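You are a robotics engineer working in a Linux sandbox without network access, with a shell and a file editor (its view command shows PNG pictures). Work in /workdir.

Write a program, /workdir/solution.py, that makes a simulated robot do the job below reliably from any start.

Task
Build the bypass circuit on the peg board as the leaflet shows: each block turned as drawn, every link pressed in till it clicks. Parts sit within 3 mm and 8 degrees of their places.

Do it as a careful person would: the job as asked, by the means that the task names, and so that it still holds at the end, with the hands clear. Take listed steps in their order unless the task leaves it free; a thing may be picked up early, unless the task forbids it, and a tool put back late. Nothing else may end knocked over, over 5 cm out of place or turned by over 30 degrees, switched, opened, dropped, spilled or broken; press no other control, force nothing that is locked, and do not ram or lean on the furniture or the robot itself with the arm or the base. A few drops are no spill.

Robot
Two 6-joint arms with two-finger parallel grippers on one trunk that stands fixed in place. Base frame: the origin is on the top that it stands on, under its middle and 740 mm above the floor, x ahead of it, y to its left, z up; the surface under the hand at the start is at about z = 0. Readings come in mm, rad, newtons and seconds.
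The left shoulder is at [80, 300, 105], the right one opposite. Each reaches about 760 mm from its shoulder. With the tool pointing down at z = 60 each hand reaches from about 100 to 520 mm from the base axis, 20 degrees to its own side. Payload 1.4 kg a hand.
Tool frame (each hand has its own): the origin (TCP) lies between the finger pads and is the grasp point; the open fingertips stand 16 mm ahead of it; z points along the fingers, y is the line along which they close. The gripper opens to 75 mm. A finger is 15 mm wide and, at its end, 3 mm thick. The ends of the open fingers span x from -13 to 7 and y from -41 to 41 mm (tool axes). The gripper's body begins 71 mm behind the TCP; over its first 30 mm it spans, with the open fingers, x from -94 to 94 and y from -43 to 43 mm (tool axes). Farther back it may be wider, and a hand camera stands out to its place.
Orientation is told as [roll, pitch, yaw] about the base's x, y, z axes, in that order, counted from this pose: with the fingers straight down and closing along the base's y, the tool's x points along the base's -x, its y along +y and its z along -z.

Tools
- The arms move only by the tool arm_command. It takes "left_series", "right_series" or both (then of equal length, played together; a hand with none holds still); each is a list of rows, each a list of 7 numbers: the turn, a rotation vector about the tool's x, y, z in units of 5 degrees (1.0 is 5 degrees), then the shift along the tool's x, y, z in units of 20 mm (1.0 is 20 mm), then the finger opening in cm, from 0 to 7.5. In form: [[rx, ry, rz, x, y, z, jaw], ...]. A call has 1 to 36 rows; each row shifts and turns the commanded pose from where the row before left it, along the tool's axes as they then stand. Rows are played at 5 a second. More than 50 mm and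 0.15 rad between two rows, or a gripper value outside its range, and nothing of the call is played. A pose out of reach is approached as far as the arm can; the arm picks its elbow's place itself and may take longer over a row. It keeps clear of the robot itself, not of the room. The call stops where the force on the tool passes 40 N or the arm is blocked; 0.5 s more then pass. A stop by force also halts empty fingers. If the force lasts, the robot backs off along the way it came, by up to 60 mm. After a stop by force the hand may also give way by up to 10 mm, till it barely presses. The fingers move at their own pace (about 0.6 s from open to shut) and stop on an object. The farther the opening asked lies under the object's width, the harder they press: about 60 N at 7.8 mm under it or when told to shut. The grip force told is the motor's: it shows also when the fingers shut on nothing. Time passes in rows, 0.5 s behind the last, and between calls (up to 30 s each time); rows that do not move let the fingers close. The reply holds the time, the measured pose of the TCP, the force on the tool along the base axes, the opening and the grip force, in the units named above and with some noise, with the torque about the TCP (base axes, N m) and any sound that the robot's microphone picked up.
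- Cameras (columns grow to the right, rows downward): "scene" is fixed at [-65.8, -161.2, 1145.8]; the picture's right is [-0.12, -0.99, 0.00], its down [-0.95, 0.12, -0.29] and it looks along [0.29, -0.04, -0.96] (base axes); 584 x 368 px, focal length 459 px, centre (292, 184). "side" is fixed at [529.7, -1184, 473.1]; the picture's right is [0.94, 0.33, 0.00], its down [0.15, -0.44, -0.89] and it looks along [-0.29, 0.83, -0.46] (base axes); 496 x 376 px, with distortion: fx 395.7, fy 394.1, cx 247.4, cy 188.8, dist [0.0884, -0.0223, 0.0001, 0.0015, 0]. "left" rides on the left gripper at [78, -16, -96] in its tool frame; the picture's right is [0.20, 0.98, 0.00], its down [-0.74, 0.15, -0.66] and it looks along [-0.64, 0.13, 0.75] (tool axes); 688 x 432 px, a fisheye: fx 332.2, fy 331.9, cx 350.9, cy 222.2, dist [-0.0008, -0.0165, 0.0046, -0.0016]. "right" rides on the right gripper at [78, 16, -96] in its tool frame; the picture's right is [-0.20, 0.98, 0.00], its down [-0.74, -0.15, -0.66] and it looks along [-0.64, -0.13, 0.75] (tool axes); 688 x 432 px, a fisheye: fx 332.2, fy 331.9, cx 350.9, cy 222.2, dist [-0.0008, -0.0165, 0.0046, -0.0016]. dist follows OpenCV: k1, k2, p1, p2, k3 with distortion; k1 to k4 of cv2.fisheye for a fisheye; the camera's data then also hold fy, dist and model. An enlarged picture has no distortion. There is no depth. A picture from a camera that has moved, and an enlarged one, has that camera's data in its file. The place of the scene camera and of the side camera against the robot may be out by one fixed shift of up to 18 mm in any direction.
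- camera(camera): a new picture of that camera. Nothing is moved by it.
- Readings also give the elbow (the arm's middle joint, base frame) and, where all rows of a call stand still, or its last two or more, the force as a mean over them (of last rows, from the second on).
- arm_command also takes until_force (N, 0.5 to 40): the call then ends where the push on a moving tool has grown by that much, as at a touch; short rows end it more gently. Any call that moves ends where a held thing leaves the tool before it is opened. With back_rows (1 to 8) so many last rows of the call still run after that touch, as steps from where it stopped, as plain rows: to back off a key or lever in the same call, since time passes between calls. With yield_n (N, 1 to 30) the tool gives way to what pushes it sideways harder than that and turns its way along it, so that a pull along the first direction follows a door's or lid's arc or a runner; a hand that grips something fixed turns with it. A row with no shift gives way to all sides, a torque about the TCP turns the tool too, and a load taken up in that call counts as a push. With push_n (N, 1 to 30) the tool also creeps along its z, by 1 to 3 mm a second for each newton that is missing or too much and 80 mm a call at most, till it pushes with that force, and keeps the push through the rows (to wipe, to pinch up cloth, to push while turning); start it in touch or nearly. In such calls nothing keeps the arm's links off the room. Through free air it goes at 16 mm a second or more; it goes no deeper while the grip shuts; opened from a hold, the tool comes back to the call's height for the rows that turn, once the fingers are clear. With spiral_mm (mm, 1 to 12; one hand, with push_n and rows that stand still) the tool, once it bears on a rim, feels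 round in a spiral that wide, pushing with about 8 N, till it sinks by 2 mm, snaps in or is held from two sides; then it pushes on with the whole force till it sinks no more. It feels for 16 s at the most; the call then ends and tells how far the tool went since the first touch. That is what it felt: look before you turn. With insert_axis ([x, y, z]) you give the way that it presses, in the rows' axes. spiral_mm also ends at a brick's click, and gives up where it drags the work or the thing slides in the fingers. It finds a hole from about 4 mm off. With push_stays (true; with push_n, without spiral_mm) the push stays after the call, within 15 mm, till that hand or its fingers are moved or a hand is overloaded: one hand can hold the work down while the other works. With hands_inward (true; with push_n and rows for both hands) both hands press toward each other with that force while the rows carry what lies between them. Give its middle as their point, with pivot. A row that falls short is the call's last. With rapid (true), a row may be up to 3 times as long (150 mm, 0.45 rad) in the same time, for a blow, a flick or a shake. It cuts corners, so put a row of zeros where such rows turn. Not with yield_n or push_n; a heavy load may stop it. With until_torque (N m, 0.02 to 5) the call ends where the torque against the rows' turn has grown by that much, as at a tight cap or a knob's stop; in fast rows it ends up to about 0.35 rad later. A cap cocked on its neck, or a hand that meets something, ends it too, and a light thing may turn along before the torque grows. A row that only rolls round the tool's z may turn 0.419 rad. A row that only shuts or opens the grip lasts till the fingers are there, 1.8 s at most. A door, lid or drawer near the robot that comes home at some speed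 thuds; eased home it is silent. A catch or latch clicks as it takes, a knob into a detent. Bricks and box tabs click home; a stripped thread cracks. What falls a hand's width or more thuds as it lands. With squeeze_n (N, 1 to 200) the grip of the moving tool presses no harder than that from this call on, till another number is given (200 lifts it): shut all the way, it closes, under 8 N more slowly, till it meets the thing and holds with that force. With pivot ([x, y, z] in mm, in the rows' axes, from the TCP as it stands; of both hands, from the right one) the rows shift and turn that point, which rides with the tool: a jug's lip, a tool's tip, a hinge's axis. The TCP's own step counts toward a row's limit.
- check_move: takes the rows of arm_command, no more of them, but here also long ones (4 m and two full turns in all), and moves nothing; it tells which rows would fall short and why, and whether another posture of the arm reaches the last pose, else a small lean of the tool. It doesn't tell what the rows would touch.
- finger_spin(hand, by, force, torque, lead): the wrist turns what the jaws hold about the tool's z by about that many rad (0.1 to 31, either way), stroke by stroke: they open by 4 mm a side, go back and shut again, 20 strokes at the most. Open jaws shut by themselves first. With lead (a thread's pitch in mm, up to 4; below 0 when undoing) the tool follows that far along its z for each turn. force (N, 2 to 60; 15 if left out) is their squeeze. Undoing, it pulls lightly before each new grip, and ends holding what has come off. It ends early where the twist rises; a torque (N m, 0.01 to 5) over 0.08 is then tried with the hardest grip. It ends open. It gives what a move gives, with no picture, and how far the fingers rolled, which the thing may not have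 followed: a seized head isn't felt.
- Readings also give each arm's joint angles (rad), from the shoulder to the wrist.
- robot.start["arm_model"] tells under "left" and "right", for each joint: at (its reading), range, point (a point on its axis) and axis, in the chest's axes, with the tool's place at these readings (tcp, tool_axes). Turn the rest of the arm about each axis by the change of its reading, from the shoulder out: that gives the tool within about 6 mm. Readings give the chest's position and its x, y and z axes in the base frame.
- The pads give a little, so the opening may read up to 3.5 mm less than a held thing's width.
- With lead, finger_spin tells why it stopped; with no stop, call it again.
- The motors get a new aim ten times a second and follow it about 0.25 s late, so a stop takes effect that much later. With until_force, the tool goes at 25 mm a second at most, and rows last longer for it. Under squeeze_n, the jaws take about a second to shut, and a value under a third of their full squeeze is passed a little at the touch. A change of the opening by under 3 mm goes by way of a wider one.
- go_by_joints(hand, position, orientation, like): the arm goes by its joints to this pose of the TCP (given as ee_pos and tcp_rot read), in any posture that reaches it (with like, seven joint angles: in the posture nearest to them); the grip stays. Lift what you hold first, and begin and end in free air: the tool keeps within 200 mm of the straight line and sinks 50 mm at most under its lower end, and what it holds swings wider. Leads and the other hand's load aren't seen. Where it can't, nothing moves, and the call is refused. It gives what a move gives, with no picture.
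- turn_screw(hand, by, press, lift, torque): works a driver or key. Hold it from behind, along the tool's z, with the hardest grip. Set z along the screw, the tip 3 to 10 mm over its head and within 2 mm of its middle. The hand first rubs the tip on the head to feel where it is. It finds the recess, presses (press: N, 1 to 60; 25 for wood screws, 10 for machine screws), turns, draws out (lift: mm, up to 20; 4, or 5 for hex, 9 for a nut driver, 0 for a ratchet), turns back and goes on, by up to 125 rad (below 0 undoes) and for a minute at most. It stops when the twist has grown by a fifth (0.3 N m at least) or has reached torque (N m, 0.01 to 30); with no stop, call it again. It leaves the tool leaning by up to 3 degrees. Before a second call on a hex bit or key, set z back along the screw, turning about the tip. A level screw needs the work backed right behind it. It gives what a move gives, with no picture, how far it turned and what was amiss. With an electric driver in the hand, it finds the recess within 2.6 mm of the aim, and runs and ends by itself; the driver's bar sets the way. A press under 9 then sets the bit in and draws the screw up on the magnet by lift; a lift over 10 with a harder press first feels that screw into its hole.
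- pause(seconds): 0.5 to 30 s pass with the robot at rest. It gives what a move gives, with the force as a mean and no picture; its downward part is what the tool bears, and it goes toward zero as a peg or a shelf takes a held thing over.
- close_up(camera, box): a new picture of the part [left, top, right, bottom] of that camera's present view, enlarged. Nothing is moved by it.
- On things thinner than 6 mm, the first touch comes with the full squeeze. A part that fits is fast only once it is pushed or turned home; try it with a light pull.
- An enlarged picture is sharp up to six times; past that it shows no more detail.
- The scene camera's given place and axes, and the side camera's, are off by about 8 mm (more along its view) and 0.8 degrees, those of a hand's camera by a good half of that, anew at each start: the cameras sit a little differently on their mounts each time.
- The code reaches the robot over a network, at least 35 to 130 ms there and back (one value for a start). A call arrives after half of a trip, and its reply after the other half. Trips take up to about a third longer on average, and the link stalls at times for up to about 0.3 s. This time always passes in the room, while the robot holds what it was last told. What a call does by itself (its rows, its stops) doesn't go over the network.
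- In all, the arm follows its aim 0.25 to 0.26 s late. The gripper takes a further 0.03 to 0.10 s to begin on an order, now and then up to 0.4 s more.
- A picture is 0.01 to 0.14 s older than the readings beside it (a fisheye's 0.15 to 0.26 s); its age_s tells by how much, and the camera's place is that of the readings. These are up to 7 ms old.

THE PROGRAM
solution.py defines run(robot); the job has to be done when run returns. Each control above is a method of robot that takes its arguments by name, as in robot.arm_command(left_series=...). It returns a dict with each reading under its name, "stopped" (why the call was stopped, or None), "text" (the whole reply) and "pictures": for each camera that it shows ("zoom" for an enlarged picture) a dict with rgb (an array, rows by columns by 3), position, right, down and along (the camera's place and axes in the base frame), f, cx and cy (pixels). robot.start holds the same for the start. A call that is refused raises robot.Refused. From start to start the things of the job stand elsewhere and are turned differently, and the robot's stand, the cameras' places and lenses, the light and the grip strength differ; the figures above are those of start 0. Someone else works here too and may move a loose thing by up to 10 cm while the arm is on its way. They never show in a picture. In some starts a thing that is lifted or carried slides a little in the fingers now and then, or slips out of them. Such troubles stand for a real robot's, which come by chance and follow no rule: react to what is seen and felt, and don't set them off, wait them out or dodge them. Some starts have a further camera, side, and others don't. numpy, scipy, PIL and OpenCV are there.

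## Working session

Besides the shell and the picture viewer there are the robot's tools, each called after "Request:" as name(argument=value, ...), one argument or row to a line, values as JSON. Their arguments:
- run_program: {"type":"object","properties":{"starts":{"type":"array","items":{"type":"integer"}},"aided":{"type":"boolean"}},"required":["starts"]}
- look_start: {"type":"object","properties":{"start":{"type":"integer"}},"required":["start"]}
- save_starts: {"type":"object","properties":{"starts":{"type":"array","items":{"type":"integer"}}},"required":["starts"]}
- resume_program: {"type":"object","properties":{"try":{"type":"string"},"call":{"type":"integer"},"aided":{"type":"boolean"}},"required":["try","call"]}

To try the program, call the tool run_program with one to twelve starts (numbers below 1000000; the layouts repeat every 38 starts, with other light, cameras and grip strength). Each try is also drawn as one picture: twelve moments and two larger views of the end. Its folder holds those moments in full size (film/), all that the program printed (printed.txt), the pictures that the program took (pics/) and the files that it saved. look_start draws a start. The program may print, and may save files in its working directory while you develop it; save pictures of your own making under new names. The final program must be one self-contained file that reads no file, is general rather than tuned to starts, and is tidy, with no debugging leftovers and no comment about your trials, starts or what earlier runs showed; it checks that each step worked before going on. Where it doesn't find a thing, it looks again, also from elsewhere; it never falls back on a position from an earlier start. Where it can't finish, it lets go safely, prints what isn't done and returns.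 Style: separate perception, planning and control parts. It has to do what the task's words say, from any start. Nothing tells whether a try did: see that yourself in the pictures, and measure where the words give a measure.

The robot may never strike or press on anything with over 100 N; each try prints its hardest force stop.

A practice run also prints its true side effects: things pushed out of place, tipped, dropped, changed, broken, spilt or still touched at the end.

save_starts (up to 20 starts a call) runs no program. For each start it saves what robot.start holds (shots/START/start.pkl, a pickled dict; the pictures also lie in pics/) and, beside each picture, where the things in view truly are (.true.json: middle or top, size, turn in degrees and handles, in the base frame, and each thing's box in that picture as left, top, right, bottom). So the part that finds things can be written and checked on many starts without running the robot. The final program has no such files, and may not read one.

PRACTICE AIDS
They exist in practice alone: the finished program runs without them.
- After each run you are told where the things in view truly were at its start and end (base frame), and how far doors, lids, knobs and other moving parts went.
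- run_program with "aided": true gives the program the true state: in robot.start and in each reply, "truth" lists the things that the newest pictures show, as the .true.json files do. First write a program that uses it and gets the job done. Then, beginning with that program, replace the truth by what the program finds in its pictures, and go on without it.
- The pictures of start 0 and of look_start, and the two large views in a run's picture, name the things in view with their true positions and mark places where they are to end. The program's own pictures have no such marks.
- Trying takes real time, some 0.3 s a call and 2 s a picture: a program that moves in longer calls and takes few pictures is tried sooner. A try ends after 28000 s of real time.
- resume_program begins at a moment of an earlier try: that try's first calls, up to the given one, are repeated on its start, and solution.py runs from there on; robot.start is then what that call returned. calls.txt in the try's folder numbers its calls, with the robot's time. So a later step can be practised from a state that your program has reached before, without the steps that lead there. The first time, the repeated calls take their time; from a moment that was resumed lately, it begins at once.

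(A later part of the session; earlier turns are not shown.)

```bash
cd /workdir/src && cat 20_vision.py 22_detect.py
```

```text
# ======================================================================
# Perception: pictures and the fitting of shapes to their edges
# ======================================================================

class Picture:
    """A camera picture with its lens model."""

    def __init__(self, data):
        self.rgb = data["rgb"]
        self.height, self.width = self.rgb.shape[:2]
        self.focal = np.array([data["f"], data.get("fy", data["f"])])
        self.centre = np.array([data["cx"], data["cy"]]) - 0.5
        self.fisheye = data["dist"] if data.get("model") == "fisheye" else None
        u, _, vt = np.linalg.svd(np.stack([data["right"], data["down"], data["along"]], 1))
        self.told = pose(u @ vt, data["position"])
        self.smooth = cv2.GaussianBlur(self.rgb.astype(np.float32), (0, 0), 0.7)
        self._maps = {}

    def project(self, points):
        """Pixels of points given in the camera's frame."""
        if self.fisheye is None:
            return points[..., :2] / np.maximum(points[..., 2:], 1e-3) * self.focal + self.centre
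        x, y, z = points[..., 0], points[..., 1], points[..., 2]
        radius = np.sqrt(x * x + y * y) + 1e-9
        angle = np.minimum(np.arctan2(radius, z), 1.5)
        square, (k1, k2, k3, k4) = angle * angle, self.fisheye
        scale = angle * (1 + square * (k1 + square * (k2 + square * (k3 + square * k4)))) / radius
        return np.stack([x * scale * self.focal[0] + self.centre[0], y * scale * self.focal[1] + self.centre[1]], -1)

    def contains(self, pixels, border=3):
        u, v = pixels[..., 0], pixels[..., 1]
        inside = (u > border) & (v > border) & (u < self.width - 1 - border) & (v < self.height - 1 - border)
        if self.fisheye is not None:
            inside &= (u - self.centre[0]) ** 2 + (v - self.centre[1]) ** 2 < self.focal[0] ** 2
        return inside

    def sample(self, pixels):
        grid = pixels.astype(np.float32)
        return cv2.remap(self.smooth, grid[..., 0], grid[..., 1], cv2.INTER_LINEAR, borderMode=cv2.BORDER_REPLICATE)

    def edge_offsets(self, pixels, normals, signs, reach, keep=4):
        """The strongest edges across each pixel: offsets along the normal, and strengths."""
        steps = np.arange(-reach - 2, reach + 3)
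        line = pixels[:, None] + steps[:, None] * normals[:, None]
        along = normals[:, None, ::-1] * [1, -1]
        profile = sum(self.sample(line + s * along) for s in (-1.5, 0, 1.5)) / 3
        slope = (profile[:, 2:] - profile[:, :-2]) / 2
        bright = slope.mean(-1)
        tint = np.linalg.norm(slope - bright[..., None], axis=-1)
        strength = np.where(signs[:, None] == 0, np.hypot(bright, 1.5 * tint), np.maximum(bright * signs[:, None], 0))
        left, middle, right = strength[:, :-2], strength[:, 1:-1], strength[:, 2:]
        peaks = np.where((middle > left) & (middle >= right), middle, 0)
        offsets = steps[2:-2] + 0.5 * (left - right) / np.minimum(left - 2 * middle + right, -1e-6)
        best = np.argsort(-peaks, 1)[:, :keep]
        return np.take_along_axis(offsets, best, 1), np.take_along_axis(peaks, best, 1)

    def edge_maps(self, blur):
        """Edge evidence for eight directions of the normal, spread over `blur` pixels."""
        if blur in self._maps:
            return self._maps[blur]
        gx, gy = (cv2.Sobel(self.smooth, cv2.CV_32F, *order, scale=1 / 8) for order in ((1, 0), (0, 1)))
        xx, xy, yy = (cv2.transform(a * b, np.ones((1, 3))) for a, b in ((gx, gx), (gx, gy), (gy, gy)))
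        slopes = [np.sqrt(np.abs(math.cos(a) ** 2 * xx + math.sin(2 * a) * xy + math.sin(a) ** 2 * yy))
                  for a in np.arange(8) * np.pi / 8]
        maps = []
        for index, across in enumerate(slopes):
            evidence = np.clip(cv2.GaussianBlur(across - 1.5 * slopes[index - 4], (0, 0), 1.0) / 5, 0, 1)
            evidence = cv2.dilate(evidence, np.ones((2 * int(blur / 2) + 1,) * 2, np.uint8))
            maps.append(cv2.GaussianBlur(evidence, (0, 0), blur / 2))
        return self._maps.setdefault(blur, np.array(maps))


def stitched(whole, tiles, scale):
    """One sharp picture, `scale` times the size of the whole one, from enlarged tiles of it."""
    rgb = cv2.resize(whole["rgb"], None, fx=scale, fy=scale, interpolation=cv2.INTER_CUBIC)
    lens = {key: whole[key] * scale for key in ("f", "cx", "cy")}
    for tile in tiles:
        zoom = lens["f"] / tile["f"]
        warp = np.array([[zoom, 0, lens["cx"] - 0.5 - zoom * (tile["cx"] - 0.5)],
                         [0, zoom, lens["cy"] - 0.5 - zoom * (tile["cy"] - 0.5)]])
        ones = np.ones(tile["rgb"].shape[:2], np.uint8)
        covered = cv2.warpAffine(ones, warp, rgb.shape[1::-1], flags=cv2.INTER_NEAREST)
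        rgb[covered > 0] = cv2.warpAffine(tile["rgb"], warp, rgb.shape[1::-1], flags=cv2.INTER_CUBIC,
                                          borderMode=cv2.BORDER_REPLICATE)[covered > 0]
    return Picture({**whole, **lens, "fy": lens["f"], "rgb": rgb})


@dataclass
class Fit:
    pose: np.ndarray          # of the fitted group, in the frame of the view
    information: np.ndarray   # 6 x 6, on a twist in the group's own frame
    support: float            # share of the visible outline that lies on an edge
    firmness: float           # the same share for the edges of the worst supported direction
    count: int                # number of visible outline points
    score: float              # outline points on an edge less those off one, less the strain on the prior

    @property
    def covariance(self):
        return np.linalg.inv(self.information + np.diag(spread(30, 30, 100, 100) ** -2))


def visible_outline(members, blockers, group, camera):
    """Outline of the members (shape, pose in the group) in the group's frame.

    The blocking bodies stand in the same frame as the group and the camera.
    """
    eye = apply(inverse(group), camera[:3, 3])
    found = []
    for index, (shape, frame) in enumerate(members):
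        points, tangents, signs = shape.outline(apply(inverse(frame), eye))
        found.append((apply(frame, points), tangents @ frame[:3, :3].T, signs, np.full(len(signs), index)))
    points, tangents, signs, owners = map(np.concatenate, zip(*found))
    shown = ~hidden(apply(group, points), camera[:3, 3], blockers)
    for index, (shape, frame) in enumerate(members):
        others = shown & (owners != index)
        shown[others] = ~hidden(points[others], eye, [Body(solid, frame, -0.05) for solid in shape.covers])
    return points[shown], tangents[shown], signs[shown]


def image_normals(picture, seen, points, tangents):
    """Pixels of outline points and the unit normals to the left of their tangents."""
    pixels = picture.project(apply(seen, points))
    along = unit(picture.project(apply(seen, points + 0.05 * tangents)) - pixels)
    return pixels, along[..., ::-1] * [1, -1]


def fit_pose(members, view, guess, deviation, blockers=(), reaches=(3.0, 1.5, 0.8), start=None):
    """Fit a rigid group of shapes to the edges in a view (picture, camera pose).

    The guess with its deviation (of a twist in the group's frame) is the prior.
    Edges are sought within each of the reaches (mm) in turn.
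    """
    picture, camera = view
    prior = np.diag(1 / np.square(deviation))
    group = guess if start is None else start
    for reach in reaches:
        points, tangents, signs = visible_outline(members, blockers, group, camera)
        seen = inverse(camera) @ group
        pixels, normals = image_normals(picture, seen, points, tangents)
        inside = picture.contains(pixels)
        if inside.sum() < 8:
            return Fit(guess, np.zeros((6, 6)), 0.0, 0.0, 0, 0.0)
        points, pixels, normals, signs = points[inside], pixels[inside], normals[inside], signs[inside]
        motion = np.stack([np.sum((picture.project(apply(seen, points + 0.01 * axis)) - pixels) * normals, 1) / 0.01
                           for axis in np.eye(3)], 1)
        rows, scales = np.hstack([np.cross(points, motion), motion]), np.linalg.norm(motion, axis=1)
        window = np.maximum(reach * scales, 2.0)
        offsets, strengths = picture.edge_offsets(pixels, normals, signs, int(np.ceil(window.max())))
        strengths = np.where(np.abs(offsets) <= window[:, None], strengths, 0)
        trust = np.clip((strengths - 1.2) / 5, 0, 1) * np.sqrt(strengths / (strengths.max(1, keepdims=True) + 1e-6))
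        noise = np.hypot(0.45, 0.1 * scales)
        away = pose_twist(inverse(guess) @ group)
        step = np.zeros(6)
        for narrowing in (0.6, 0.45, 0.33, 0.25, 0.2, 0.2):
            width = np.hypot(noise, narrowing * reach * scales)
            errors = offsets - (rows @ step)[:, None]
            weights = trust * np.exp(-0.5 * (errors / width[:, None]) ** 2)
            chosen = np.arange(len(rows)), weights.argmax(1)
            weight = weights[chosen] / (6 * width ** 2)
            information = rows.T @ (rows * weight[:, None])
            step = np.linalg.solve(information + prior, rows.T @ (weight * offsets[chosen]) - prior @ away)
        group = group @ twist_pose(step)
    closeness = (np.exp(-(errors / (2 * width[:, None])) ** 4) * np.clip(strengths - 1.2, 0, 1)).max(1)
    strain = (away + step) @ prior @ (away + step)
    firmness = np.linalg.eigvals(np.linalg.solve(normals.T @ normals + np.eye(2), normals.T * closeness @ normals))
    return Fit(group, information, closeness.mean(), firmness.real.min(), len(rows),
               np.sum(2 * closeness - 1) - 1.5 * strain)


def edge_evidence(picture, pixels, normals, blur):
    """How well outlines (their points along the last axis but one) lie on the picture's edges."""
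    bins = np.round(np.arctan2(normals[..., 1], normals[..., 0]) * 8 / np.pi).astype(int) % 8
    cells = (pixels + 0.5).astype(int)
    evidence = picture.edge_maps(blur).take((bins * picture.height + cells[..., 1]) * picture.width + cells[..., 0],
                                            mode="clip")
    return np.where(picture.contains(pixels), evidence, 0.15).mean(-1)


def search_poses(members, view, guess, twists, blur, blockers=(), best=4, most=250):
    """The best distinct poses among the guess moved by each of the twists."""
    picture, camera = view
    points, tangents, _ = visible_outline(members, blockers, guess, camera)
    seen = inverse(camera) @ guess
    inside = np.flatnonzero(picture.contains(picture.project(apply(seen, points))))
    if len(inside) < 10:
        return [guess]
    picked = inside[np.linspace(0, len(inside) - 1, min(most, len(inside))).astype(int)]
    points, tangents = points[picked], tangents[picked]
    scores, probes = [], []
    for chunk in np.array_split(twists, len(twists) // 1000 + 1):
        turns = turn(chunk[:, :3]).transpose(0, 2, 1)
        pixels, normals = image_normals(picture, seen, points @ turns + chunk[:, None, 3:], tangents @ turns)
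        scores.append(edge_evidence(picture, pixels, normals, blur))
        probes.append(pixels[:, ::max(1, len(points) // 8)])
    scores, probes = np.concatenate(scores), np.concatenate(probes)
    found = []
    for _ in range(best):
        top = scores.argmax()
        found.append(guess @ twist_pose(twists[top]))
        scores[lengths(probes - probes[top]).max(1) < 2 * blur] = -1
    return found


def twist_grid(*axes):
    """All twists on a grid; each axis is 0 or (half range, step)."""
    values = [[0.0] if not axis else np.arange(-int(axis[0] / axis[1]), int(axis[0] / axis[1]) + 1) * axis[1]
              for axis in axes]
    return np.stack(np.meshgrid(*values, indexing="ij"), -1).reshape(-1, 6)


def find_pose(members, view, guess, deviation, twists, blur=4, blockers=(), best=2, reaches=(3.0, 1.5, 0.8)):
    """Search among the twists of a guess, fit the most promising ones, and keep the best fit."""
    return max((fit_pose(members, view, guess, deviation, blockers, reaches, start)
                for start in search_poses(members, view, guess, twists, blur, blockers, best)),
               key=lambda fit: fit.score)


# ======================================================================
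# Perception: finding loose parts
# ======================================================================

LEANING_COST = 10.0       # on the score of a fit that doesn't rest flat


class TopView:
    """A picture laid flat on a level plane, with rows along x and columns along y."""
    CELL = 2.0

    def __init__(self, view, low, high, height, blockers):
        picture, camera = view
        x, y = np.meshgrid(*(np.arange(a, b, self.CELL) for a, b in zip(low, high)), indexing="ij")
        self.points = np.dstack([x, y, np.full_like(x, height)])
        pixels = [picture.project(apply(inverse(camera), self.points + (dx, dy, 0)))
                  for dx in (-0.5, 0.5) for dy in (-0.5, 0.5)]
        rgb = np.mean([picture.sample(grid) for grid in pixels], 0)
        sight = camera[:3, 3] - self.points
        self.shown = picture.contains(pixels[0]) & (unit(sight)[..., 2] > 0.4)
        self.shown &= np.linalg.norm(sight, axis=-1) < 1.3 * picture.focal[0]
        self.shown[self.shown] = ~hidden(self.points[self.shown], camera[:3, 3], blockers)
        rgb[~self.shown] = self.usual = np.median(rgb[self.shown], 0) if self.shown.any() else np.ones(3)
        self.rgb, self.local_tints = rgb, functools.cache(self._local_tints)

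    def share_shown(self, point, radius=40.0):
        near = np.linalg.norm(self.points[..., :2] - point[:2], axis=-1) < radius
        return self.shown[near].sum() * self.CELL ** 2 / (np.pi * radius ** 2)

    def shows_clearly(self, places):
        """Which places (x, y) show with room for a part round them."""
        clear = cv2.erode(self.shown.astype(np.uint8), np.ones((25, 25)), borderValue=0)
        index = np.round((places - self.points[0, 0, :2]) / self.CELL).astype(int)
        return clear[tuple(np.clip(index, 0, np.subtract(clear.shape, 1)).T)] > 0

    def tints(self, background):
        """Colours against a background, in the terms of Kind.colour."""
        logs = np.log((self.rgb + 2) / (background + 2))
        return np.dstack([logs[..., 0] - logs[..., 1], logs[..., 2] - logs[..., 1], logs.mean(-1)])

    def _local_tints(self, cells):
        """Colours against the median round them.  Hidden cells turn black and white by turns, so they don't count."""
        rgb = np.where(self.shown[..., None], self.rgb.round(), np.indices(self.shown.shape).sum(0)[..., None] % 2 * 255)
        return self.tints(cv2.medianBlur(rgb.astype(np.uint8), cells).astype(np.float32))

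    def likeness(self, kind):
        """About 1 where the colour is the kind's, and 0 on the background."""
        brightness, gain, tolerance = (0.35, 1.5, 0.2) if np.abs(kind.colour[:2]).max() < 0.3 else (0.12, 1.9, 0.27)
        colour = np.multiply(kind.colour, (1, 1, brightness))
        tints = self.local_tints(25 if kind is WHITE_LINK else 45) * (1, 1, brightness)
        share = tints @ colour / (colour @ colour)
        stray = np.linalg.norm(tints - share[..., None] * colour, axis=-1) / (0.12 + tolerance * np.linalg.norm(colour))
        return (np.clip(gain * share - 0.4, 0, 1.3) * np.exp(-stray ** 2) * self.shown).astype(np.float32)

    def patches(self, kind, most):
        """Patches of the kind's colour and size that stand out on both sides and at an end: middle, yaw, strength."""
        likeness = self.likeness(kind)
        x, y = np.mgrid[-22:23, -22:23] * self.CELL
        yaws = np.arange(0, 180 if kind.is_link else 90, 10) * DEG
        responses = []
        for yaw in yaws:
            along, across = x * np.cos(yaw) + y * np.sin(yaw), y * np.cos(yaw) - x * np.sin(yaw)
            gap = np.maximum(np.abs(along) - kind.size[0] / 2, np.abs(across) - kind.size[1] / 2)
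            rim, end = (gap > 3) & (gap < 10), np.abs(across) < kind.size[1] / 2
            zones = [gap < -1] + [rim & ~end & (across * side > 0) for side in (-1, 1)]
            zones += [rim & end & (along * side > 0) for side in (-1, 1)]
            inside, left, right, front, back = (cv2.filter2D(likeness, -1, zone / zone.sum()) for zone in zones)
            responses.append(inside - np.maximum(np.maximum(left, right), np.minimum(front, back)))
        response, found = np.max(responses, 0), []
        while len(found) < most and response.max() > 0.2:
            cell = np.unravel_index(response.argmax(), response.shape)
            found.append((self.points[cell], yaws[np.argmax([layer[cell] for layer in responses])], response[cell]))
            response[np.linalg.norm(self.points - self.points[cell], axis=-1) < 0.45 * kind.size[:2].sum()] = 0
        return found


@dataclass(eq=False)
class Part:
    kind: Kind
    pose: np.ndarray
    doubt: float = 0.0        # how far off its place may be
    score: float = 0.0        # of the fit that found it
    attempts: int = 0         # how often it has been gone for
    misses: list = field(default_factory=list)   # poses of the tool at which a grasp failed

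    @property
    def centre(self):
        return apply(self.pose, self.kind.centre)

    @property
    def body(self):
        return Body(self.kind.bounds, self.pose, self.doubt)

    def overlaps(self, other):
        core = self.kind.centre + np.outer(np.linspace(-0.4, 0.4, 9), (self.kind.size[0], 0, 0))
        inside = apply(inverse(other.pose) @ self.pose, core) - other.kind.centre
        return bool(np.any(np.all(np.abs(inside) < other.kind.size / 2 + (0, 2, 0), 1)))


def attitudes(kind, tipped):
    """The ways a part can rest, as turns of the upright part."""
    if kind.is_link:
        return [rot_x(quarter * np.pi / 2) for quarter in ((1, 2, 3) if tipped else (0,))]
    quarters = [rot_z(angle) for angle in np.arange(0, kind.period - 0.1, np.pi / 2)]
    if not tipped:
        return quarters
    return [rot_x(np.pi)] + [rot_z(facing * np.pi / 2) @ rot_x(np.pi / 2) @ spin
                             for facing in range(4) for spin in quarters]


def leanings(kind, yaw):
    """The ways a part can lean on something, as turns of the upright part."""
    if kind.is_link:
        return [rot_z(yaw + swing * DEG) @ rot_y(pitch * DEG) @ rot_x(roll * DEG) for swing, pitch, roll
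                in itertools.product((-12, 0, 12), range(-36, 37, 12), range(0, 360, 45))]
    return [rot_z(swing * DEG) @ rot_x(tilt * DEG) @ spin
            for swing, tilt in itertools.product(range(0, 360, 15), range(15, 166, 15))
            for spin in attitudes(kind, False)[:1 if tilt > 140 else 4]]


def squared(part_pose):
    """A part's rotation, tipped by the least that puts it flat on a face."""
    axis = np.argmax(np.abs(part_pose[2, :3]))
    return turn_onto(np.sign(part_pose[2, axis]) * part_pose[:3, axis], np.eye(3)[2]) @ part_pose[:3, :3]


def shows(view, points, blockers):
    """Which points are in a view, unhidden, and near enough for a pixel to the millimetre."""
    picture, camera = view
    seen = apply(inverse(camera), points)
    return (picture.contains(picture.project(seen)) & (np.linalg.norm(seen, axis=1) < 1.3 * picture.focal[0])
            & ~hidden(points, camera[:3, 3], blockers))


def share_in_view(kind, fit, view):
    """How much of a fitted part's outline is neither hidden nor outside the picture."""
    return fit.count / len(kind.shape.outline(apply(inverse(fit.pose), view[1][:3, 3]))[0])


class Finder:
    """Finds loose parts in a view, given what they can rest on, what can hide them, and the board's own outline."""

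    def __init__(self, view, supports, blockers, familiar):
        self.view, self.ground, self.blockers = view, Room(supports), blockers
        self.picture, self.camera = view
        self.eye = self.camera[:3, 3]
        self.familiar = image_normals(self.picture, inverse(self.camera), *familiar)

    def floors(self, kind, point):
        """The heights of the surfaces on which a part near this point could rest."""
        x, y = np.mgrid[-1:1:7j, -1:1:7j].reshape(2, -1) * kind.size[0] / 2
        probes = np.stack([point[0] + x, point[1] + y, np.zeros_like(x)], 1)
        heights = np.zeros(len(probes))
        for body in self.ground.bodies:
            top = round(apply(body.pose, body.solid.corners)[:, 2].max())
            heights = np.maximum(heights, top * hidden(probes, np.array([*point[:2], 1e4]), [body]))
        return np.unique(heights)

    def on_sight(self, point, height):
        """The point at this height that shows where the given one does."""
        return self.eye + (point - self.eye) * (self.eye[2] - height) / (self.eye[2] - point[2])

    def outline(self, kind, place):
        """The pixels and normals of a part's outline."""
        points, tangents, _ = kind.shape.outline(apply(inverse(place), self.eye))
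        return image_normals(self.picture, inverse(self.camera) @ place, points, tangents)

    def is_sunk(self, kind, fit):
        """Whether a fitted link would reach into what it rests on or lies beside."""
        return kind.is_link and self.ground.clearance([Body(kind.shape.covers[0], fit.pose)], 0.0) < -4

    def unproven(self, kind, fit):
        """A fit that wasn't held to a surface, with less credit, the more so if it is level and yet floats."""
        feet = [apply(fit.pose, solid.corners)[:, 2].min() for solid in (kind.bounds, kind.shape.covers[0])]
        height = np.abs(np.subtract.outer(feet, self.floors(kind, fit.pose[:3, 3]))).min()
        is_level = np.abs(fit.pose[2, :3]).max() > np.cos(10 * DEG)
        return replace(fit, score=fit.score - LEANING_COST - is_level * np.interp(height, (0.5, 2.5), (0, 50)))

    def fit_resting(self, kind, point, yaw, rotations):
        """The best fit of a kind to a patch of its colour, over some attitudes and the heights it could rest at."""
        floors = self.floors(kind, point)
        rests = [(floor, spread(1.2, 10, 10, 1.5), True) for floor in floors]
        rests += [((low + high) / 2 - 3, spread(10, 10, 10, 4), False) for low, high in zip(floors, floors[1:])]
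        twists = twist_grid(0, 0, (10 * DEG, 5 * DEG), (8, 2), (8, 2), 0)
        fits = []
        for rotation, (floor, deviation, is_flat) in itertools.product(rotations, rests):
            attitude = pose(rotation, -rotation @ kind.centre)
            height = floor - apply(attitude, kind.bounds.corners)[:, 2].min()
            guess = flat_pose(*self.on_sight(point, height + 0.3 * kind.size[2])[:2], yaw, height)
            fit = find_pose([(kind.shape, attitude)], self.view, guess, deviation, twists, 4, self.blockers, 1)
            fit = replace(fit, pose=fit.pose @ attitude)
            fits.append(fit if is_flat else self.unproven(kind, fit))
        return max(fits, key=lambda fit: fit.score - 60 * self.is_sunk(kind, fit))

    def fit_leaning(self, kind, point, yaw):
        """The best fit of a kind to a patch of its colour, over all the ways it could lean."""
        floors = self.floors(kind, point)
        middle = self.on_sight(point, (floors[0] + floors[-1]) / 2 + (10 if kind.is_link else 17))
        centres = middle + twist_grid(0, 0, 0, (10, 2.5), (10, 2.5), 0)[:, 3:] @ self.camera[:3, :3].T
        places = self.picture.project(apply(inverse(self.camera), np.vstack([middle, centres])))
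        options = []
        for rotation in leanings(kind, yaw):
            attitude = pose(rotation, -rotation @ kind.centre)
            pixels, normals = self.outline(kind, shift(*middle) @ attitude)
            evidence = edge_evidence(self.picture, pixels[::3] + places[1:, None] - places[0], normals[::3], 4)
            options.append(((evidence.max() - 0.3) * len(pixels) ** 0.5, centres[evidence.argmax()], attitude))
        fits = []
        for _, centre, attitude in sorted(options, key=lambda option: -option[0])[:10]:
            fit = fit_pose([(kind.shape, attitude)], self.view, shift(*centre), spread(10, 10, 10, 7), self.blockers,
                           (4, 3, 1.5, 0.8))
            fits.append(replace(fit, pose=fit.pose @ attitude, score=fit.score - 2 * LEANING_COST))
        return max(fits, key=lambda fit: fit.score)

    def track(self, part):
        """Fit a part near the place and in the attitude that it is known to have."""
        place = shift(*part.centre)
        attitude = inverse(place) @ part.pose
        twists = twist_grid(0, 0, (10 * DEG, 5 * DEG), (14, 2), (14, 2), (3, 3))
        fit = find_pose([(part.kind.shape, attitude)], self.view, place, spread(3, 10, 10, 3), twists, 4, self.blockers)
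        top = fit.pose[:3, 3] + (0, 0, 0.3 * part.kind.size[2])
        fit = self.unproven(part.kind, replace(fit, pose=fit.pose @ attitude))
        return max(fit, self.fit_resting(part.kind, top, 0.0, [squared(fit.pose)]), key=lambda fit: fit.score)

    def recognise(self, kind, point, yaw, strength):
        """Fit a kind to a patch of its colour: upright or, where that is in doubt, tipped over or leaning."""
        fit = self.fit_resting(kind, point, yaw, attitudes(kind, False))
        if fit.firmness > 0.3 if kind.is_link else fit.support < 0.7:
            tipped = self.fit_resting(kind, point, yaw, attitudes(kind, True))
            if tipped.score > fit.score and (kind.is_link or tipped.support > 0.8):
                fit = tipped
        if kind.is_link:
            may_lean = fit.support < 0.7 and strength > 0.4 and len(self.floors(kind, point)) > 1
        else:
            may_lean = (fit.support < 0.7 or fit.pose[2, 2] < 0.5) and strength > 0.25
        if may_lean:
            leaning = self.fit_leaning(kind, point, yaw)
            is_propped = not kind.is_link or self.ground.clearance([Body(kind.bounds, leaning.pose)], 2.0) < 2
            if leaning.score > max(fit.score, 90) and leaning.support > 0.8 and is_propped:
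                fit = leaning
        return fit

    def discounted(self, kind, fit):
        """A fit without the credit for those of its edges that the board and the parts on it account for."""
        pixels, normals = self.outline(kind, fit.pose)
        reach = 0.5 + 2 * self.picture.focal[0] / pose_gap(self.camera, fit.pose)[0]
        around = np.all((pixels.min(0) - reach < self.familiar[0]) & (self.familiar[0] < pixels.max(0) + reach), 1)
        near = np.linalg.norm(pixels[:, None] - self.familiar[0][around], axis=-1) < reach
        alike = np.abs(normals @ self.familiar[1][around].T) > np.cos(20 * DEG)
        return replace(fit, score=fit.score - fit.count * np.any(near & alike, 1).mean())

    def find(self, tops, wanted, known):
        """The parts in some top views, and hints of more: clear patches of a part's colour that don't fit its shape.

        `wanted` tells how many of each kind there may be, `known` lists likely ones.
        """
        fits, hints = [(part.kind, self.discounted(part.kind, self.track(part))) for part in known], []
        for (top, extra), (kind, count) in itertools.product(zip(tops, (12, 3)), wanted.items()):
            for point, yaw, strength in top.patches(kind, count + extra):
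                settled = [Body(other.bounds, fit.pose, -2.0) for other, fit in fits
                           if not other.is_link and fit.support > 0.85 and fit.score > 160]
                if hidden(self.on_sight(point, 0.0)[None], self.eye, settled)[0]:
                    continue
                fit = self.discounted(kind, self.recognise(kind, point, yaw, strength))
                if (fit.score * fit.firmness > (60 if kind is WHITE_LINK else 35)
                        and share_in_view(kind, fit, self.view) > 0.55):
                    fits.append((kind, fit))
                if strength > 0.4 and fit.support > 0.45 and fit.score > -0.2 * fit.count:
                    hints.append(Part(kind, fit.pose, score=min(strength, 0.7) * fit.support))
        candidates = [Part(kind, fit.pose, score=fit.score) for kind, fit in fits
                      if fit.support > 0.6 and fit.firmness > 0.38 and fit.score > 55 and not self.is_sunk(kind, fit)]
        found = []
        for part in sorted(candidates + hints, key=lambda part: -part.score):
            if not any(part.overlaps(other) or other.overlaps(part) for other in found):
                found.append(part)
        return [part for part in found if part in candidates], [part for part in found if part in hints]
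```

```bash
cd /workdir/src && cat 30_arm.py 35_layout.py
```

```text
# ======================================================================
# The arms' kinematics and calibration
# ======================================================================

SIDES = {"left": 1, "right": -1}
DOWN = np.diag([-1.0, 1.0, -1.0])
SHOULDER_OFFSET, UPPER_ARM, FOREARM, WRIST_LINK = 20.0, 264.0, (245.0, 60.0), 74.0
LIMBS, ELBOW_KINK = np.array([UPPER_ARM, math.hypot(*FOREARM)]), math.atan2(FOREARM[1], FOREARM[0])
TCP_FROM_WRIST = np.array([-44.0, 0.0, -166.3])
HAND_MIDDLE = np.array([-39.0, 0.0, -86.0])
BACKLASH = np.array([0.11, 0.06, 0.02, 0.04, 0.10, 0.08]) * DEG


def arm_base(side):
    return np.array([60.0, 300.0 * side, 105.0])


def joint_limits(side):
    """Of the turn, shoulder, elbow, wrist pitch, wrist swing and roll."""
    turn_range = (-3.0, 2.55) if side > 0 else (-2.55, 3.0)
    return np.array([turn_range, (-1.53, 2.05), (0.5, 3.05), (-1.535, 1.535), (-1.535, 1.535), (-2.055, 2.055)]).T


def joint_frames(side, joints):
    """The frames behind each joint and, last, the tool's."""
    steps = [pose(rot_z(joints[0]), arm_base(side)),
             pose(rot_y(joints[1]), (SHOULDER_OFFSET, 0, 0)),
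             pose(rot_y(joints[2] - np.pi / 2), (0, 0, UPPER_ARM)),
             pose(rot_y(joints[3] - np.pi / 2), (FOREARM[0], 0, FOREARM[1])),
             pose(rot_x(joints[4]), (0, 0, -WRIST_LINK)),
             pose(rot_z(joints[5])),
             pose(DOWN, TCP_FROM_WRIST)]
    return list(itertools.accumulate(steps, np.matmul))


def forward(side, joints):
    return joint_frames(side, joints)[-1]


def to_cylinder(joints):
    """The turn, the wrist's reach and height from the shoulder, and the hand's pitch, swing and roll."""
    slopes = np.array([joints[1], joints[1] + joints[2] - ELBOW_KINK])
    return np.array([joints[0], LIMBS @ np.sin(slopes), LIMBS @ np.cos(slopes), joints[1:4].sum() - np.pi, *joints[4:]])


def from_cylinder(heading, ahead, up, pitch, swing, roll):
    """The joint angles for these coordinates, or None if the wrist is too far."""
    cosine = (ahead ** 2 + up ** 2 - LIMBS @ LIMBS) / (2 * LIMBS.prod())
    if abs(cosine) > 1:
        return None
    bend = math.acos(cosine)
    shoulder = math.atan2(ahead, up) - math.atan2(LIMBS[1] * math.sin(bend), LIMBS[0] + LIMBS[1] * cosine)
    elbow = bend + ELBOW_KINK
    return np.array([heading, shoulder, elbow, wrap(pitch + np.pi - shoulder - elbow), swing, roll])


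def solve_joints(side, tool):
    """The joint angles for a pose of the tool, or None if it is too far."""
    hand = tool[:3, :3] @ DOWN
    wrist = tool[:3, 3] - hand @ TCP_FROM_WRIST - arm_base(side)
    heading = math.atan2(wrist[1], wrist[0])
    local = rot_z(-heading) @ hand
    pitch = math.atan2(local[0, 2], local[2, 2])
    return from_cylinder(heading, math.hypot(*wrist[:2]) - SHOULDER_OFFSET + WRIST_LINK * math.sin(pitch),
                         wrist[2] + WRIST_LINK * math.cos(pitch), pitch,
                         math.atan2(-local[1, 2], math.hypot(*local[1, :2])), math.atan2(*local[1, :2]))


def nominal_mount(side):
    """The hand camera's pose in the tool's frame, as designed."""
    along = unit(np.array([-0.643, 0.133 * side, 0.754]))
    right = unit(np.cross([0, 0, -1], along))
    return pose(np.stack([right, np.cross(along, right), along], 1), (78.2, -16.2 * side, -96.4))


MOUNTS = {side: nominal_mount(side) for side in SIDES.values()}


def sag_levers(side, joints):
    """The lever of the hand's weight about the shoulder, the elbow, the wrist's pitch and its swing."""
    frames = joint_frames(side, joints)
    middle = apply(frames[-1], HAND_MIDDLE)
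    axes = [(frames[index][:3, 3], frames[index][:3, axis]) for index, axis in ((1, 1), (2, 1), (3, 1), (4, 0))]
    return np.array([(middle[0] - point[0]) * axis[1] - (middle[1] - point[1]) * axis[0] for point, axis in axes])


class Calibration:
    """A Kalman filter for the board's place and for all that makes the hands and their cameras miss their readings."""
    BOARD, STAND, SAG = slice(0, 3), slice(3, 6), slice(6, 10)
    OFFSETS, MOUNT = {1: slice(10, 16), -1: slice(22, 28)}, {1: slice(16, 22), -1: slice(28, 34)}

    def __init__(self):
        self.state = np.zeros(34)
        self.state[self.SAG] = np.array([0.1, 0.15, 0.6, 0.7]) * DEG      # for each 100 mm of lever
        arm = [*np.array([1.0, 1.0, 1.5, 2.0, 2.0, 2.0]) * DEG, *spread(0.35, 0.35, 3.5, 3.5)]
        self.covariance = np.diag(np.square([30, 30, 3 * DEG, 0.8 * DEG, 0.8 * DEG, 3.0,
                                             *np.array([0.06, 0.15, 0.3, 0.4]) * DEG, *arm, *arm]))

    def board(self, state=None):
        return flat_pose(*(self.state if state is None else state)[self.BOARD])

    def offsets(self, side):
        return self.state[self.OFFSETS[side]]

    def mount(self, side, state=None):
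        return MOUNTS[side] @ twist_pose((self.state if state is None else state)[self.MOUNT[side]])

    def tool(self, side, joints, state=None):
        """The tool's pose over the table at these joint readings."""
        state = self.state if state is None else state
        roll, pitch, height = state[self.STAND]
        joints = joints + state[self.OFFSETS[side]]
        joints[1:5] += state[self.SAG] * sag_levers(side, joints) / 100
        return pose(rot_x(roll) @ rot_y(pitch), (0, 0, height)) @ forward(side, joints)

    def camera(self, side, joints, state=None):
        return self.tool(side, joints, state) @ self.mount(side, state)

    def reading(self, side, joints):
        """The tool's pose as the motors tell it where a faultless arm would have these joint angles."""
        near = joints - self.offsets(side)
        return forward(side, joints) @ inverse(self.tool(side, near)) @ forward(side, near)

    def _jacobian(self, function):
        value = function(self.state)
        nudges = 1e-4 * np.eye(len(self.state))
        return value, np.stack([(function(self.state + nudge) - value) / 1e-4 for nudge in nudges], 1)

    def _update(self, mismatch, noise):
        """Drive mismatch(state) toward zero, unless it is far beyond belief."""
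        value, jacobian = self._jacobian(mismatch)
        weight = np.linalg.inv(jacobian @ self.covariance @ jacobian.T + noise)
        if value @ weight @ value > 50:
            return False
        gain = self.covariance @ jacobian.T @ weight
        self.state = self.state - gain @ value
        self.covariance = self.covariance - gain @ jacobian @ self.covariance
        return True

    def see_fingers(self, side, seen, covariance):
        """`seen` is the tool's pose in its own camera."""
        return self._update(lambda state: pose_twist(self.mount(side, state) @ seen),
                            covariance + np.diag(spread(0.1, 0.1, 0.2, 0.2) ** 2))

    def see_board(self, side, joints, seen, covariance):
        def mismatch(state):
            return pose_twist(inverse(self.board(state)) @ self.camera(side, joints, state) @ seen)
        return self._update(mismatch, covariance + np.diag(spread(0.2, 0.2, 0.7, 0.6) ** 2))

    def doubt(self, side, joints):
        """How far the board may seem moved to this camera: deviations of a twist in the camera's frame."""
        camera = inverse(self.board()) @ self.camera(side, joints)
        _, jacobian = self._jacobian(
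            lambda state: pose_twist(inverse(self.camera(side, joints, state)) @ self.board(state) @ camera))
        return np.sqrt(np.diag(jacobian @ self.covariance @ jacobian.T))


# ======================================================================
# Perception: what stands where
# ======================================================================

WORKSPACE = np.array([-70.0, -900.0]), np.array([720.0, 740.0])
SCENE_DOUBT, TOUCHED_DOUBT, HAND_DOUBT = 3.0, 2.0, 0.5
GRASP_DOUBT = np.array([0.8 * DEG, 4 * DEG, 0.8 * DEG, 4, 0.5, 4])      # of a twist in the tool's frame
NARROWING = (3.0, 1.5, 0.8, 0.6, 0.4, 0.3, 0.3)


def levelled(frame):
    return flat_pose(frame[0, 3], frame[1, 3], yaw_of(frame))


def locate(members, view, guess, ranges, deviation):
    """Fit a large thing that stands on the table within the ranges of x, y and yaw round a guess."""
    coarse = twist_grid(0, 0, (ranges[2] * DEG, 3 * DEG), (ranges[0], 5), (ranges[1], 5), 0)
    fine = twist_grid(0, 0, (3 * DEG, 0.75 * DEG), (14, 2), (14, 2), 0)
    return max((find_pose(members, view, rough, deviation, fine, best=1, reaches=(5, 3, 2, 1.5))
                for rough in search_poses(members, view, guess, coarse, 8, best=4, most=120)),
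               key=lambda fit: fit.score)


def find_clutter(view, blockers):
    """Prisms over whatever is bigger than a part, unlike the table, and at its far side."""
    top = TopView(view, (560, WORKSPACE[0][1]), (760, WORKSPACE[1][1]), 0.0, blockers)
    table = TopView(view, (400, -700), (600, 600), 0.0, blockers).usual
    tints = top.tints(table)
    strange = ((np.abs(tints[..., :2]).max(-1) > 0.2) | (tints[..., 2] < -0.7)) & top.shown
    strange = cv2.morphologyEx(strange.astype(np.uint8), cv2.MORPH_OPEN, np.ones((2, 2)))
    bodies = []
    for contour in cv2.findContours(strange, cv2.RETR_EXTERNAL, cv2.CHAIN_APPROX_SIMPLE)[0]:
        if cv2.contourArea(contour) * top.CELL ** 2 > 2700:
            columns, rows = cv2.approxPolyDP(cv2.convexHull(contour), 1.5, True)[:, 0].T
            foot = top.points[rows, columns]
            bodies.append(Body(Solid(np.vstack([foot, foot + (0, 0, 55)]), spacing=20.0), np.eye(4), 5.0))
    return bodies


def fit_fingers(view, tool, opening):
    """The tool's pose as its own camera sees it."""
    mount = inverse(tool) @ view[1]
    fit = fit_pose([(finger_silhouette(opening), inverse(mount))], view, view[1], spread(0.35, 0.35, 3.5, 3.5),
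                   reaches=(8, 5, 3, 1.5, 0.8, 0.6))
    into_camera = adjoint(inverse(mount))
    return replace(fit, pose=fit.pose @ inverse(mount), information=into_camera.T @ fit.information @ into_camera)


def fit_load(wide, close, tool, opening, kind, held, is_measured):
    """The pose in the tool's frame of a held part, from a wide and a close view, or None.

    Edges behind the part can mimic its own, so it counts as slid or swung only where that fits clearly better.
    """
    def best_fit(deviation, reaches, starts):
        return max((fit_pose([(shape, held)], close, tool, deviation, fingers, reaches, start)
                    for shape in kind.close_shapes for start in starts), key=lambda fit: fit.score)

    fingers = gripper_blockers(tool, opening, 0.7)
    if is_measured:
        fit = best_fit(spread(0.1, 0.1, 0.1, 0.1), NARROWING[-1:], [tool])
    else:
        fit = best_fit(GRASP_DOUBT, NARROWING, [tool @ pose(rot_x(roll * DEG)) for roll in (0, -1.5, 1.5)])
    twists = twist_grid(0, (36 * DEG, 6 * DEG), 0, (14, 2), 0, (8, 2))
    sunk = [tool @ shift(*(depth * DOWNWARD @ tool[:3, :3] * [1, 0, 1])) for depth in (0, 2.5, 5, 7.5, 10)]
    moved = best_fit(np.array([1.5 * DEG, 8 * DEG, 1.5 * DEG, 6, 0.6, 5]), NARROWING[1:],
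                     sunk + search_poses([(kind.shape, held)], wide, tool, twists, 3, fingers))
    if moved.support > fit.support + 0.1 and moved.score > fit.score:
        fit = moved
    if fit.support <= 0.5:
        return None
    seen = inverse(tool) @ fit.pose @ held
    distance, angle = pose_gap(held @ shift(*kind.centre), seen @ shift(*kind.centre))
    is_end_on = kind.is_link and abs(held[1, 0]) > 0.7      # then the camera judges its depth and roll poorly
    return held if is_end_on and distance < 6.5 and angle < 9 * DEG else seen


def held_attitude(close, tool, opening, kind, held):
    """A held part's pose in the tool's frame, turned by quarters if its pins, print or width plainly say so."""
    fingers = gripper_blockers(tool, opening, 0.7)
    turns = [np.eye(3), *attitudes(kind, True)] if kind.is_link else attitudes(kind, False)
    options = [held @ pose(rotation, kind.centre - rotation @ kind.centre) for rotation in turns]
    fits = [max((fit_pose([(shape, option)], close, tool, GRASP_DOUBT, fingers, NARROWING)
                 for shape in kind.close_shapes), key=lambda fit: fit.score) for option in options]
    widths = np.array([kind.widths[np.argmax(np.abs(option[1, :3]))] for option in options])
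    belief = np.array([fit.support for fit in fits]) - 0.15 * (np.abs(widths - PAD_GIVE - opening) > 0.7)
    best = int(np.argmax([(2 * share - 1) * fit.count for share, fit in zip(belief, fits)]))
    return options[best] if belief[best] > max(0.87, belief[0] + 0.08) else held


def fit_offered(wide, close, fingers, kind, place):
    """The pose of a part that the other hand holds out at about this place."""
    def best_fit(reaches, starts):
        return max((fit_pose([(shape, np.eye(4))], close, place, spread(2, 2, 4, 4), fingers, reaches, start)
                    for shape in kind.close_shapes for start in starts), key=lambda fit: fit.score)

    twists = twist_grid(0, 0, 0, (8, 2), (8, 2), (6, 3))
    first = best_fit((3, 1.5, 0.8, 0.5), search_poses([(kind.shape, np.eye(4))], wide, place, twists, 3, fingers)).pose
    sights = unit(apply(first, kind.centre + np.outer((-0.5, 0.5), kind.size * (1, 0, 0))) - close[1][:3, 3])
    slid = [shift(*depth * sight) @ first for sight in sights for depth in (-8, -4, 4, 8, 12)]
    fit = best_fit((0.8, 0.6, 0.5, 0.5), [first, *slid])
    return fit.pose if fit.support > 0.55 else place


def depth_amendment(tool, camera, height):
    """The change of a grasp for a held part that touches a surface but seems this high above it.

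    What the camera is least sure of is how far away the part is.
    """
    sight = unit(tool[:3, 3] - camera[:3, 3])
    return shift(*(np.clip(height * sight[2] / (sight[2] ** 2 + 0.15), -3, 3) * sight @ tool[:3, :3]))


class Layout:
    """What is known of the table: the fixed things, the loose parts, the filled slots and what has been seen."""

    def __init__(self, calibration):
        self.calibration = calibration
        self.rack = self.leaflet = None
        self.clutter, self.loose, self.filled = [], [], []
        self.lost = []            # parts that may turn up again, and then keep their history
        self.hints = []           # what the scene camera could not quite make out as parts, the likeliest first
        self.cells = np.mgrid[-30:680:20, WORKSPACE[0][1] + 10:WORKSPACE[1][1]:20].reshape(2, -1).T
        self.cell_doubts = np.full(len(self.cells), np.inf)   # of the best view of each cell of the table

    @property
    def board(self):
        return self.calibration.board()

    def missing(self):
        """How many parts of each kind are not yet on the board."""
        return collections.Counter(slot.kind for slot in SLOTS if slot not in self.filled)

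    def uncovered(self):
        """The filled slots that no link lies on."""
        return [slot for slot in self.filled if not any(other.lies_on(slot) for other in self.filled)]

    def board_members(self):
        pegs = [(PEG, shift(slot.x, slot.y, BOARD_SIZE[2]))
                for slot in SLOTS if not slot.kind.is_link and slot not in self.filled]
        return [(PLATE, np.eye(4)), *pegs, *((slot.kind.shape, slot.pose) for slot in self.filled)]

    def plates(self):
        tabs = [Body(TAB, self.board @ shift(0, side * (BOARD_SIZE[1] / 2 + 11), 0)) for side in (-1, 1)]
        rack = [] if self.rack is None else [Body(RACK.covers[0], self.rack)]
        return [Body(PLATE.covers[0], self.board), *tabs, *rack, *ARM_PLATES]

    def fittings(self):
        """The free pegs and the parts in place."""
        return [Body(shape.covers[0], self.board @ frame) for shape, frame in self.board_members()[1:]]

    def furniture(self):
        return MAST + self.clutter + ([] if self.leaflet is None else [Body(LEAFLET_STAND, self.leaflet, 6.0)])

    def fixed_bodies(self):
        return self.plates() + self.fittings() + self.furniture()

    def near(self, point, radius):
        """Which cells of the table lie round a point."""
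        return np.linalg.norm(self.cells - point[:2], axis=1) < radius

    def open_table(self):
        """The cells round the board that have been seen, where a part may be set down if nothing lies there."""
        return self.cells[np.isfinite(self.cell_doubts) & self.near(self.board[:3, 3], 360)
                          & (np.abs(self.cells[:, 0] - 310) < 210)]

    def unseen(self, doubt):
        """The cells where a part could lie within reach, and that have not been seen so closely."""
        within_reach = np.any([self.near(arm_base(side), 680) for side in SIDES.values()], 0)
        cells = self.cells[(self.cell_doubts > doubt) & within_reach & self.near(self.board[:3, 3], 680)]
        feet = [Body(ARM_PLATES[0].solid, plate.pose) for plate in ARM_PLATES]
        return cells[~hidden(np.insert(cells, 2, 2.0, 1), np.array([320.0, 0.0, 1e5]), self.furniture() + feet)]

    def see_fixed_things(self, view, robot):
        """Find the rack, the leaflet and the clutter in the scene camera's view."""
        rack = locate([(RACK, np.eye(4))], view, shift(330, -100, 0), (130, 620, 9), spread(0.1, 2, 10, 0.1))
        leaflet = locate([(LEAFLET, np.eye(4))], view, shift(540, 0, 0), (90, 520, 12), spread(0.7, 2, 10, 2))
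        self.rack = levelled(rack.pose) if rack.support > 0.5 else None
        self.leaflet = levelled(leaflet.pose) if leaflet.support > 0.5 else None
        self.clutter = []
        self.clutter = find_clutter(view, robot + self.furniture())

    def fit_board(self, view, robot, doubt):
        """The board in a hand's view, given the deviations of a twist of the camera."""
        camera, members, guess = view[1], self.board_members(), self.board
        screens = robot + [part.body for part in self.loose if part.doubt < 10]
        swing = 2.2 * math.hypot(doubt[:2].max(), doubt[3:5].max() / pose_gap(camera, guess)[0])
        if swing > 1.5 * DEG:
            tilts, rolls, depths = (swing, 1.5 * DEG), (2.2 * doubt[2], 2.5 * DEG), (min(2.2 * doubt[5], 32), 8)
            twists = twist_grid(tilts, tilts, rolls, 0, 0, depths)
            seen = inverse(camera) @ guess
            rough = find_pose([(shape, seen @ frame) for shape, frame in members], view, camera,
                              2 * doubt + spread(0.5, 0.5, 2, 2), twists, 8, screens, 5, (8, 5, 3, 1.5, 1))
            guess = rough.pose @ seen
        return fit_pose(members, view, guess, spread(0.7, 0.7, 2, 2), screens, (3, 2, 1, 0.8))

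    def sits(self, view, robot, board, slot):
        """Whether the slot's part shows in its place, turned as drawn; None if this view can't tell."""
        others = [Body(other.kind.shape.covers[0], board @ other.pose) for other in self.filled if other is not slot]
        place = board @ slot.pose
        turns = attitudes(slot.kind, tipped=False)
        fit = max((fit_pose([(slot.kind.shape, np.eye(4))], view, place @ pose(rotation), spread(2, 3, 1.5, 1.5),
                            robot + others) for rotation in turns), key=lambda fit: fit.score)
        if share_in_view(slot.kind, fit, view) < 0.45:
            return None
        distance, angle = pose_gap(place, fit.pose)
        return bool(fit.support > 0.55 and distance < 2.5 and angle < 6 * DEG)

    def see_rack(self, view, robot):
        """Bring the rack's place up to date from a hand's view."""
        if self.rack is not None:
            fit = fit_pose([(RACK, np.eye(4))], view, self.rack, spread(0.2, 1.0, 4, 1), robot, (6, 3, 1.5, 1))
            if fit.count > 60 and fit.support > 0.55:
                self.rack = levelled(fit.pose)

    def share_shown(self, part, view, robot):
        return shows(view, apply(part.pose, part.kind.bounds.points), robot + self.furniture() + self.fittings()).mean()

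    def is_on_board(self, part):
        return np.all(np.abs(apply(inverse(self.board), part.centre)[:2]) < BOARD_SIZE[:2] / 2)

    def see_parts(self, view, robot, low, high, doubt):
        """Bring the loose parts in a region up to date; gives those seen."""
        screens = robot + self.furniture() + self.fittings()
        tops = [top := TopView(view, low, high, 16.0, screens)]
        if places := [(self.board @ slot.pose)[:2, 3] for slot in self.filled]:
            over_blocks = np.maximum(low, np.min(places, 0) - 55), np.minimum(high, np.max(places, 0) + 55)
            if np.all(over_blocks[1] - over_blocks[0] > 60):
                tops.append(TopView(view, *over_blocks, 36.0, screens))
        points, tangents, _ = visible_outline(self.board_members(), robot, self.board, view[1])
        finder = Finder(view, self.plates() + self.fittings(), screens + self.plates(),
                        (apply(self.board, points), tangents @ self.board[:3, :3].T))
        in_view = [part for part in self.loose if np.all((low < part.centre[:2]) & (part.centre[:2] < high))
                   and self.share_shown(part, view, robot) > 0.4]
        found, hints = finder.find(tops, self.missing(), in_view)
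        if doubt == SCENE_DOUBT:
            self.hints = hints
        seen = []
        for fresh in found:
            known = [part for part in self.loose + self.lost if part.kind is fresh.kind and part not in seen
                     and np.linalg.norm(part.centre - fresh.centre) < 30]
            part = min(known, key=lambda part: np.linalg.norm(part.centre - fresh.centre), default=fresh)
            part.pose, part.doubt, part.score = fresh.pose, doubt, fresh.score
            seen.append(part)
        unseen = [part for part in self.loose if part not in seen]
        self.loose, self.lost = seen + unseen, [part for part in self.lost if part not in seen]
        for part in unseen:
            if top.share_shown(part.centre) > 0.97 or any(part.overlaps(other) for other in seen):
                self.forget(part)
        self.cell_doubts = np.minimum(self.cell_doubts, np.where(top.shows_clearly(self.cells), doubt, np.inf))
        return seen

    def forget(self, part):
        """Give up a part's place; the table round it has to be seen anew."""
        if part in self.loose:
            self.loose.remove(part)
            self.lost.append(part)
        self.cell_doubts[self.near(part.centre, 130 if part.score > 110 else 30)] = np.inf
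```

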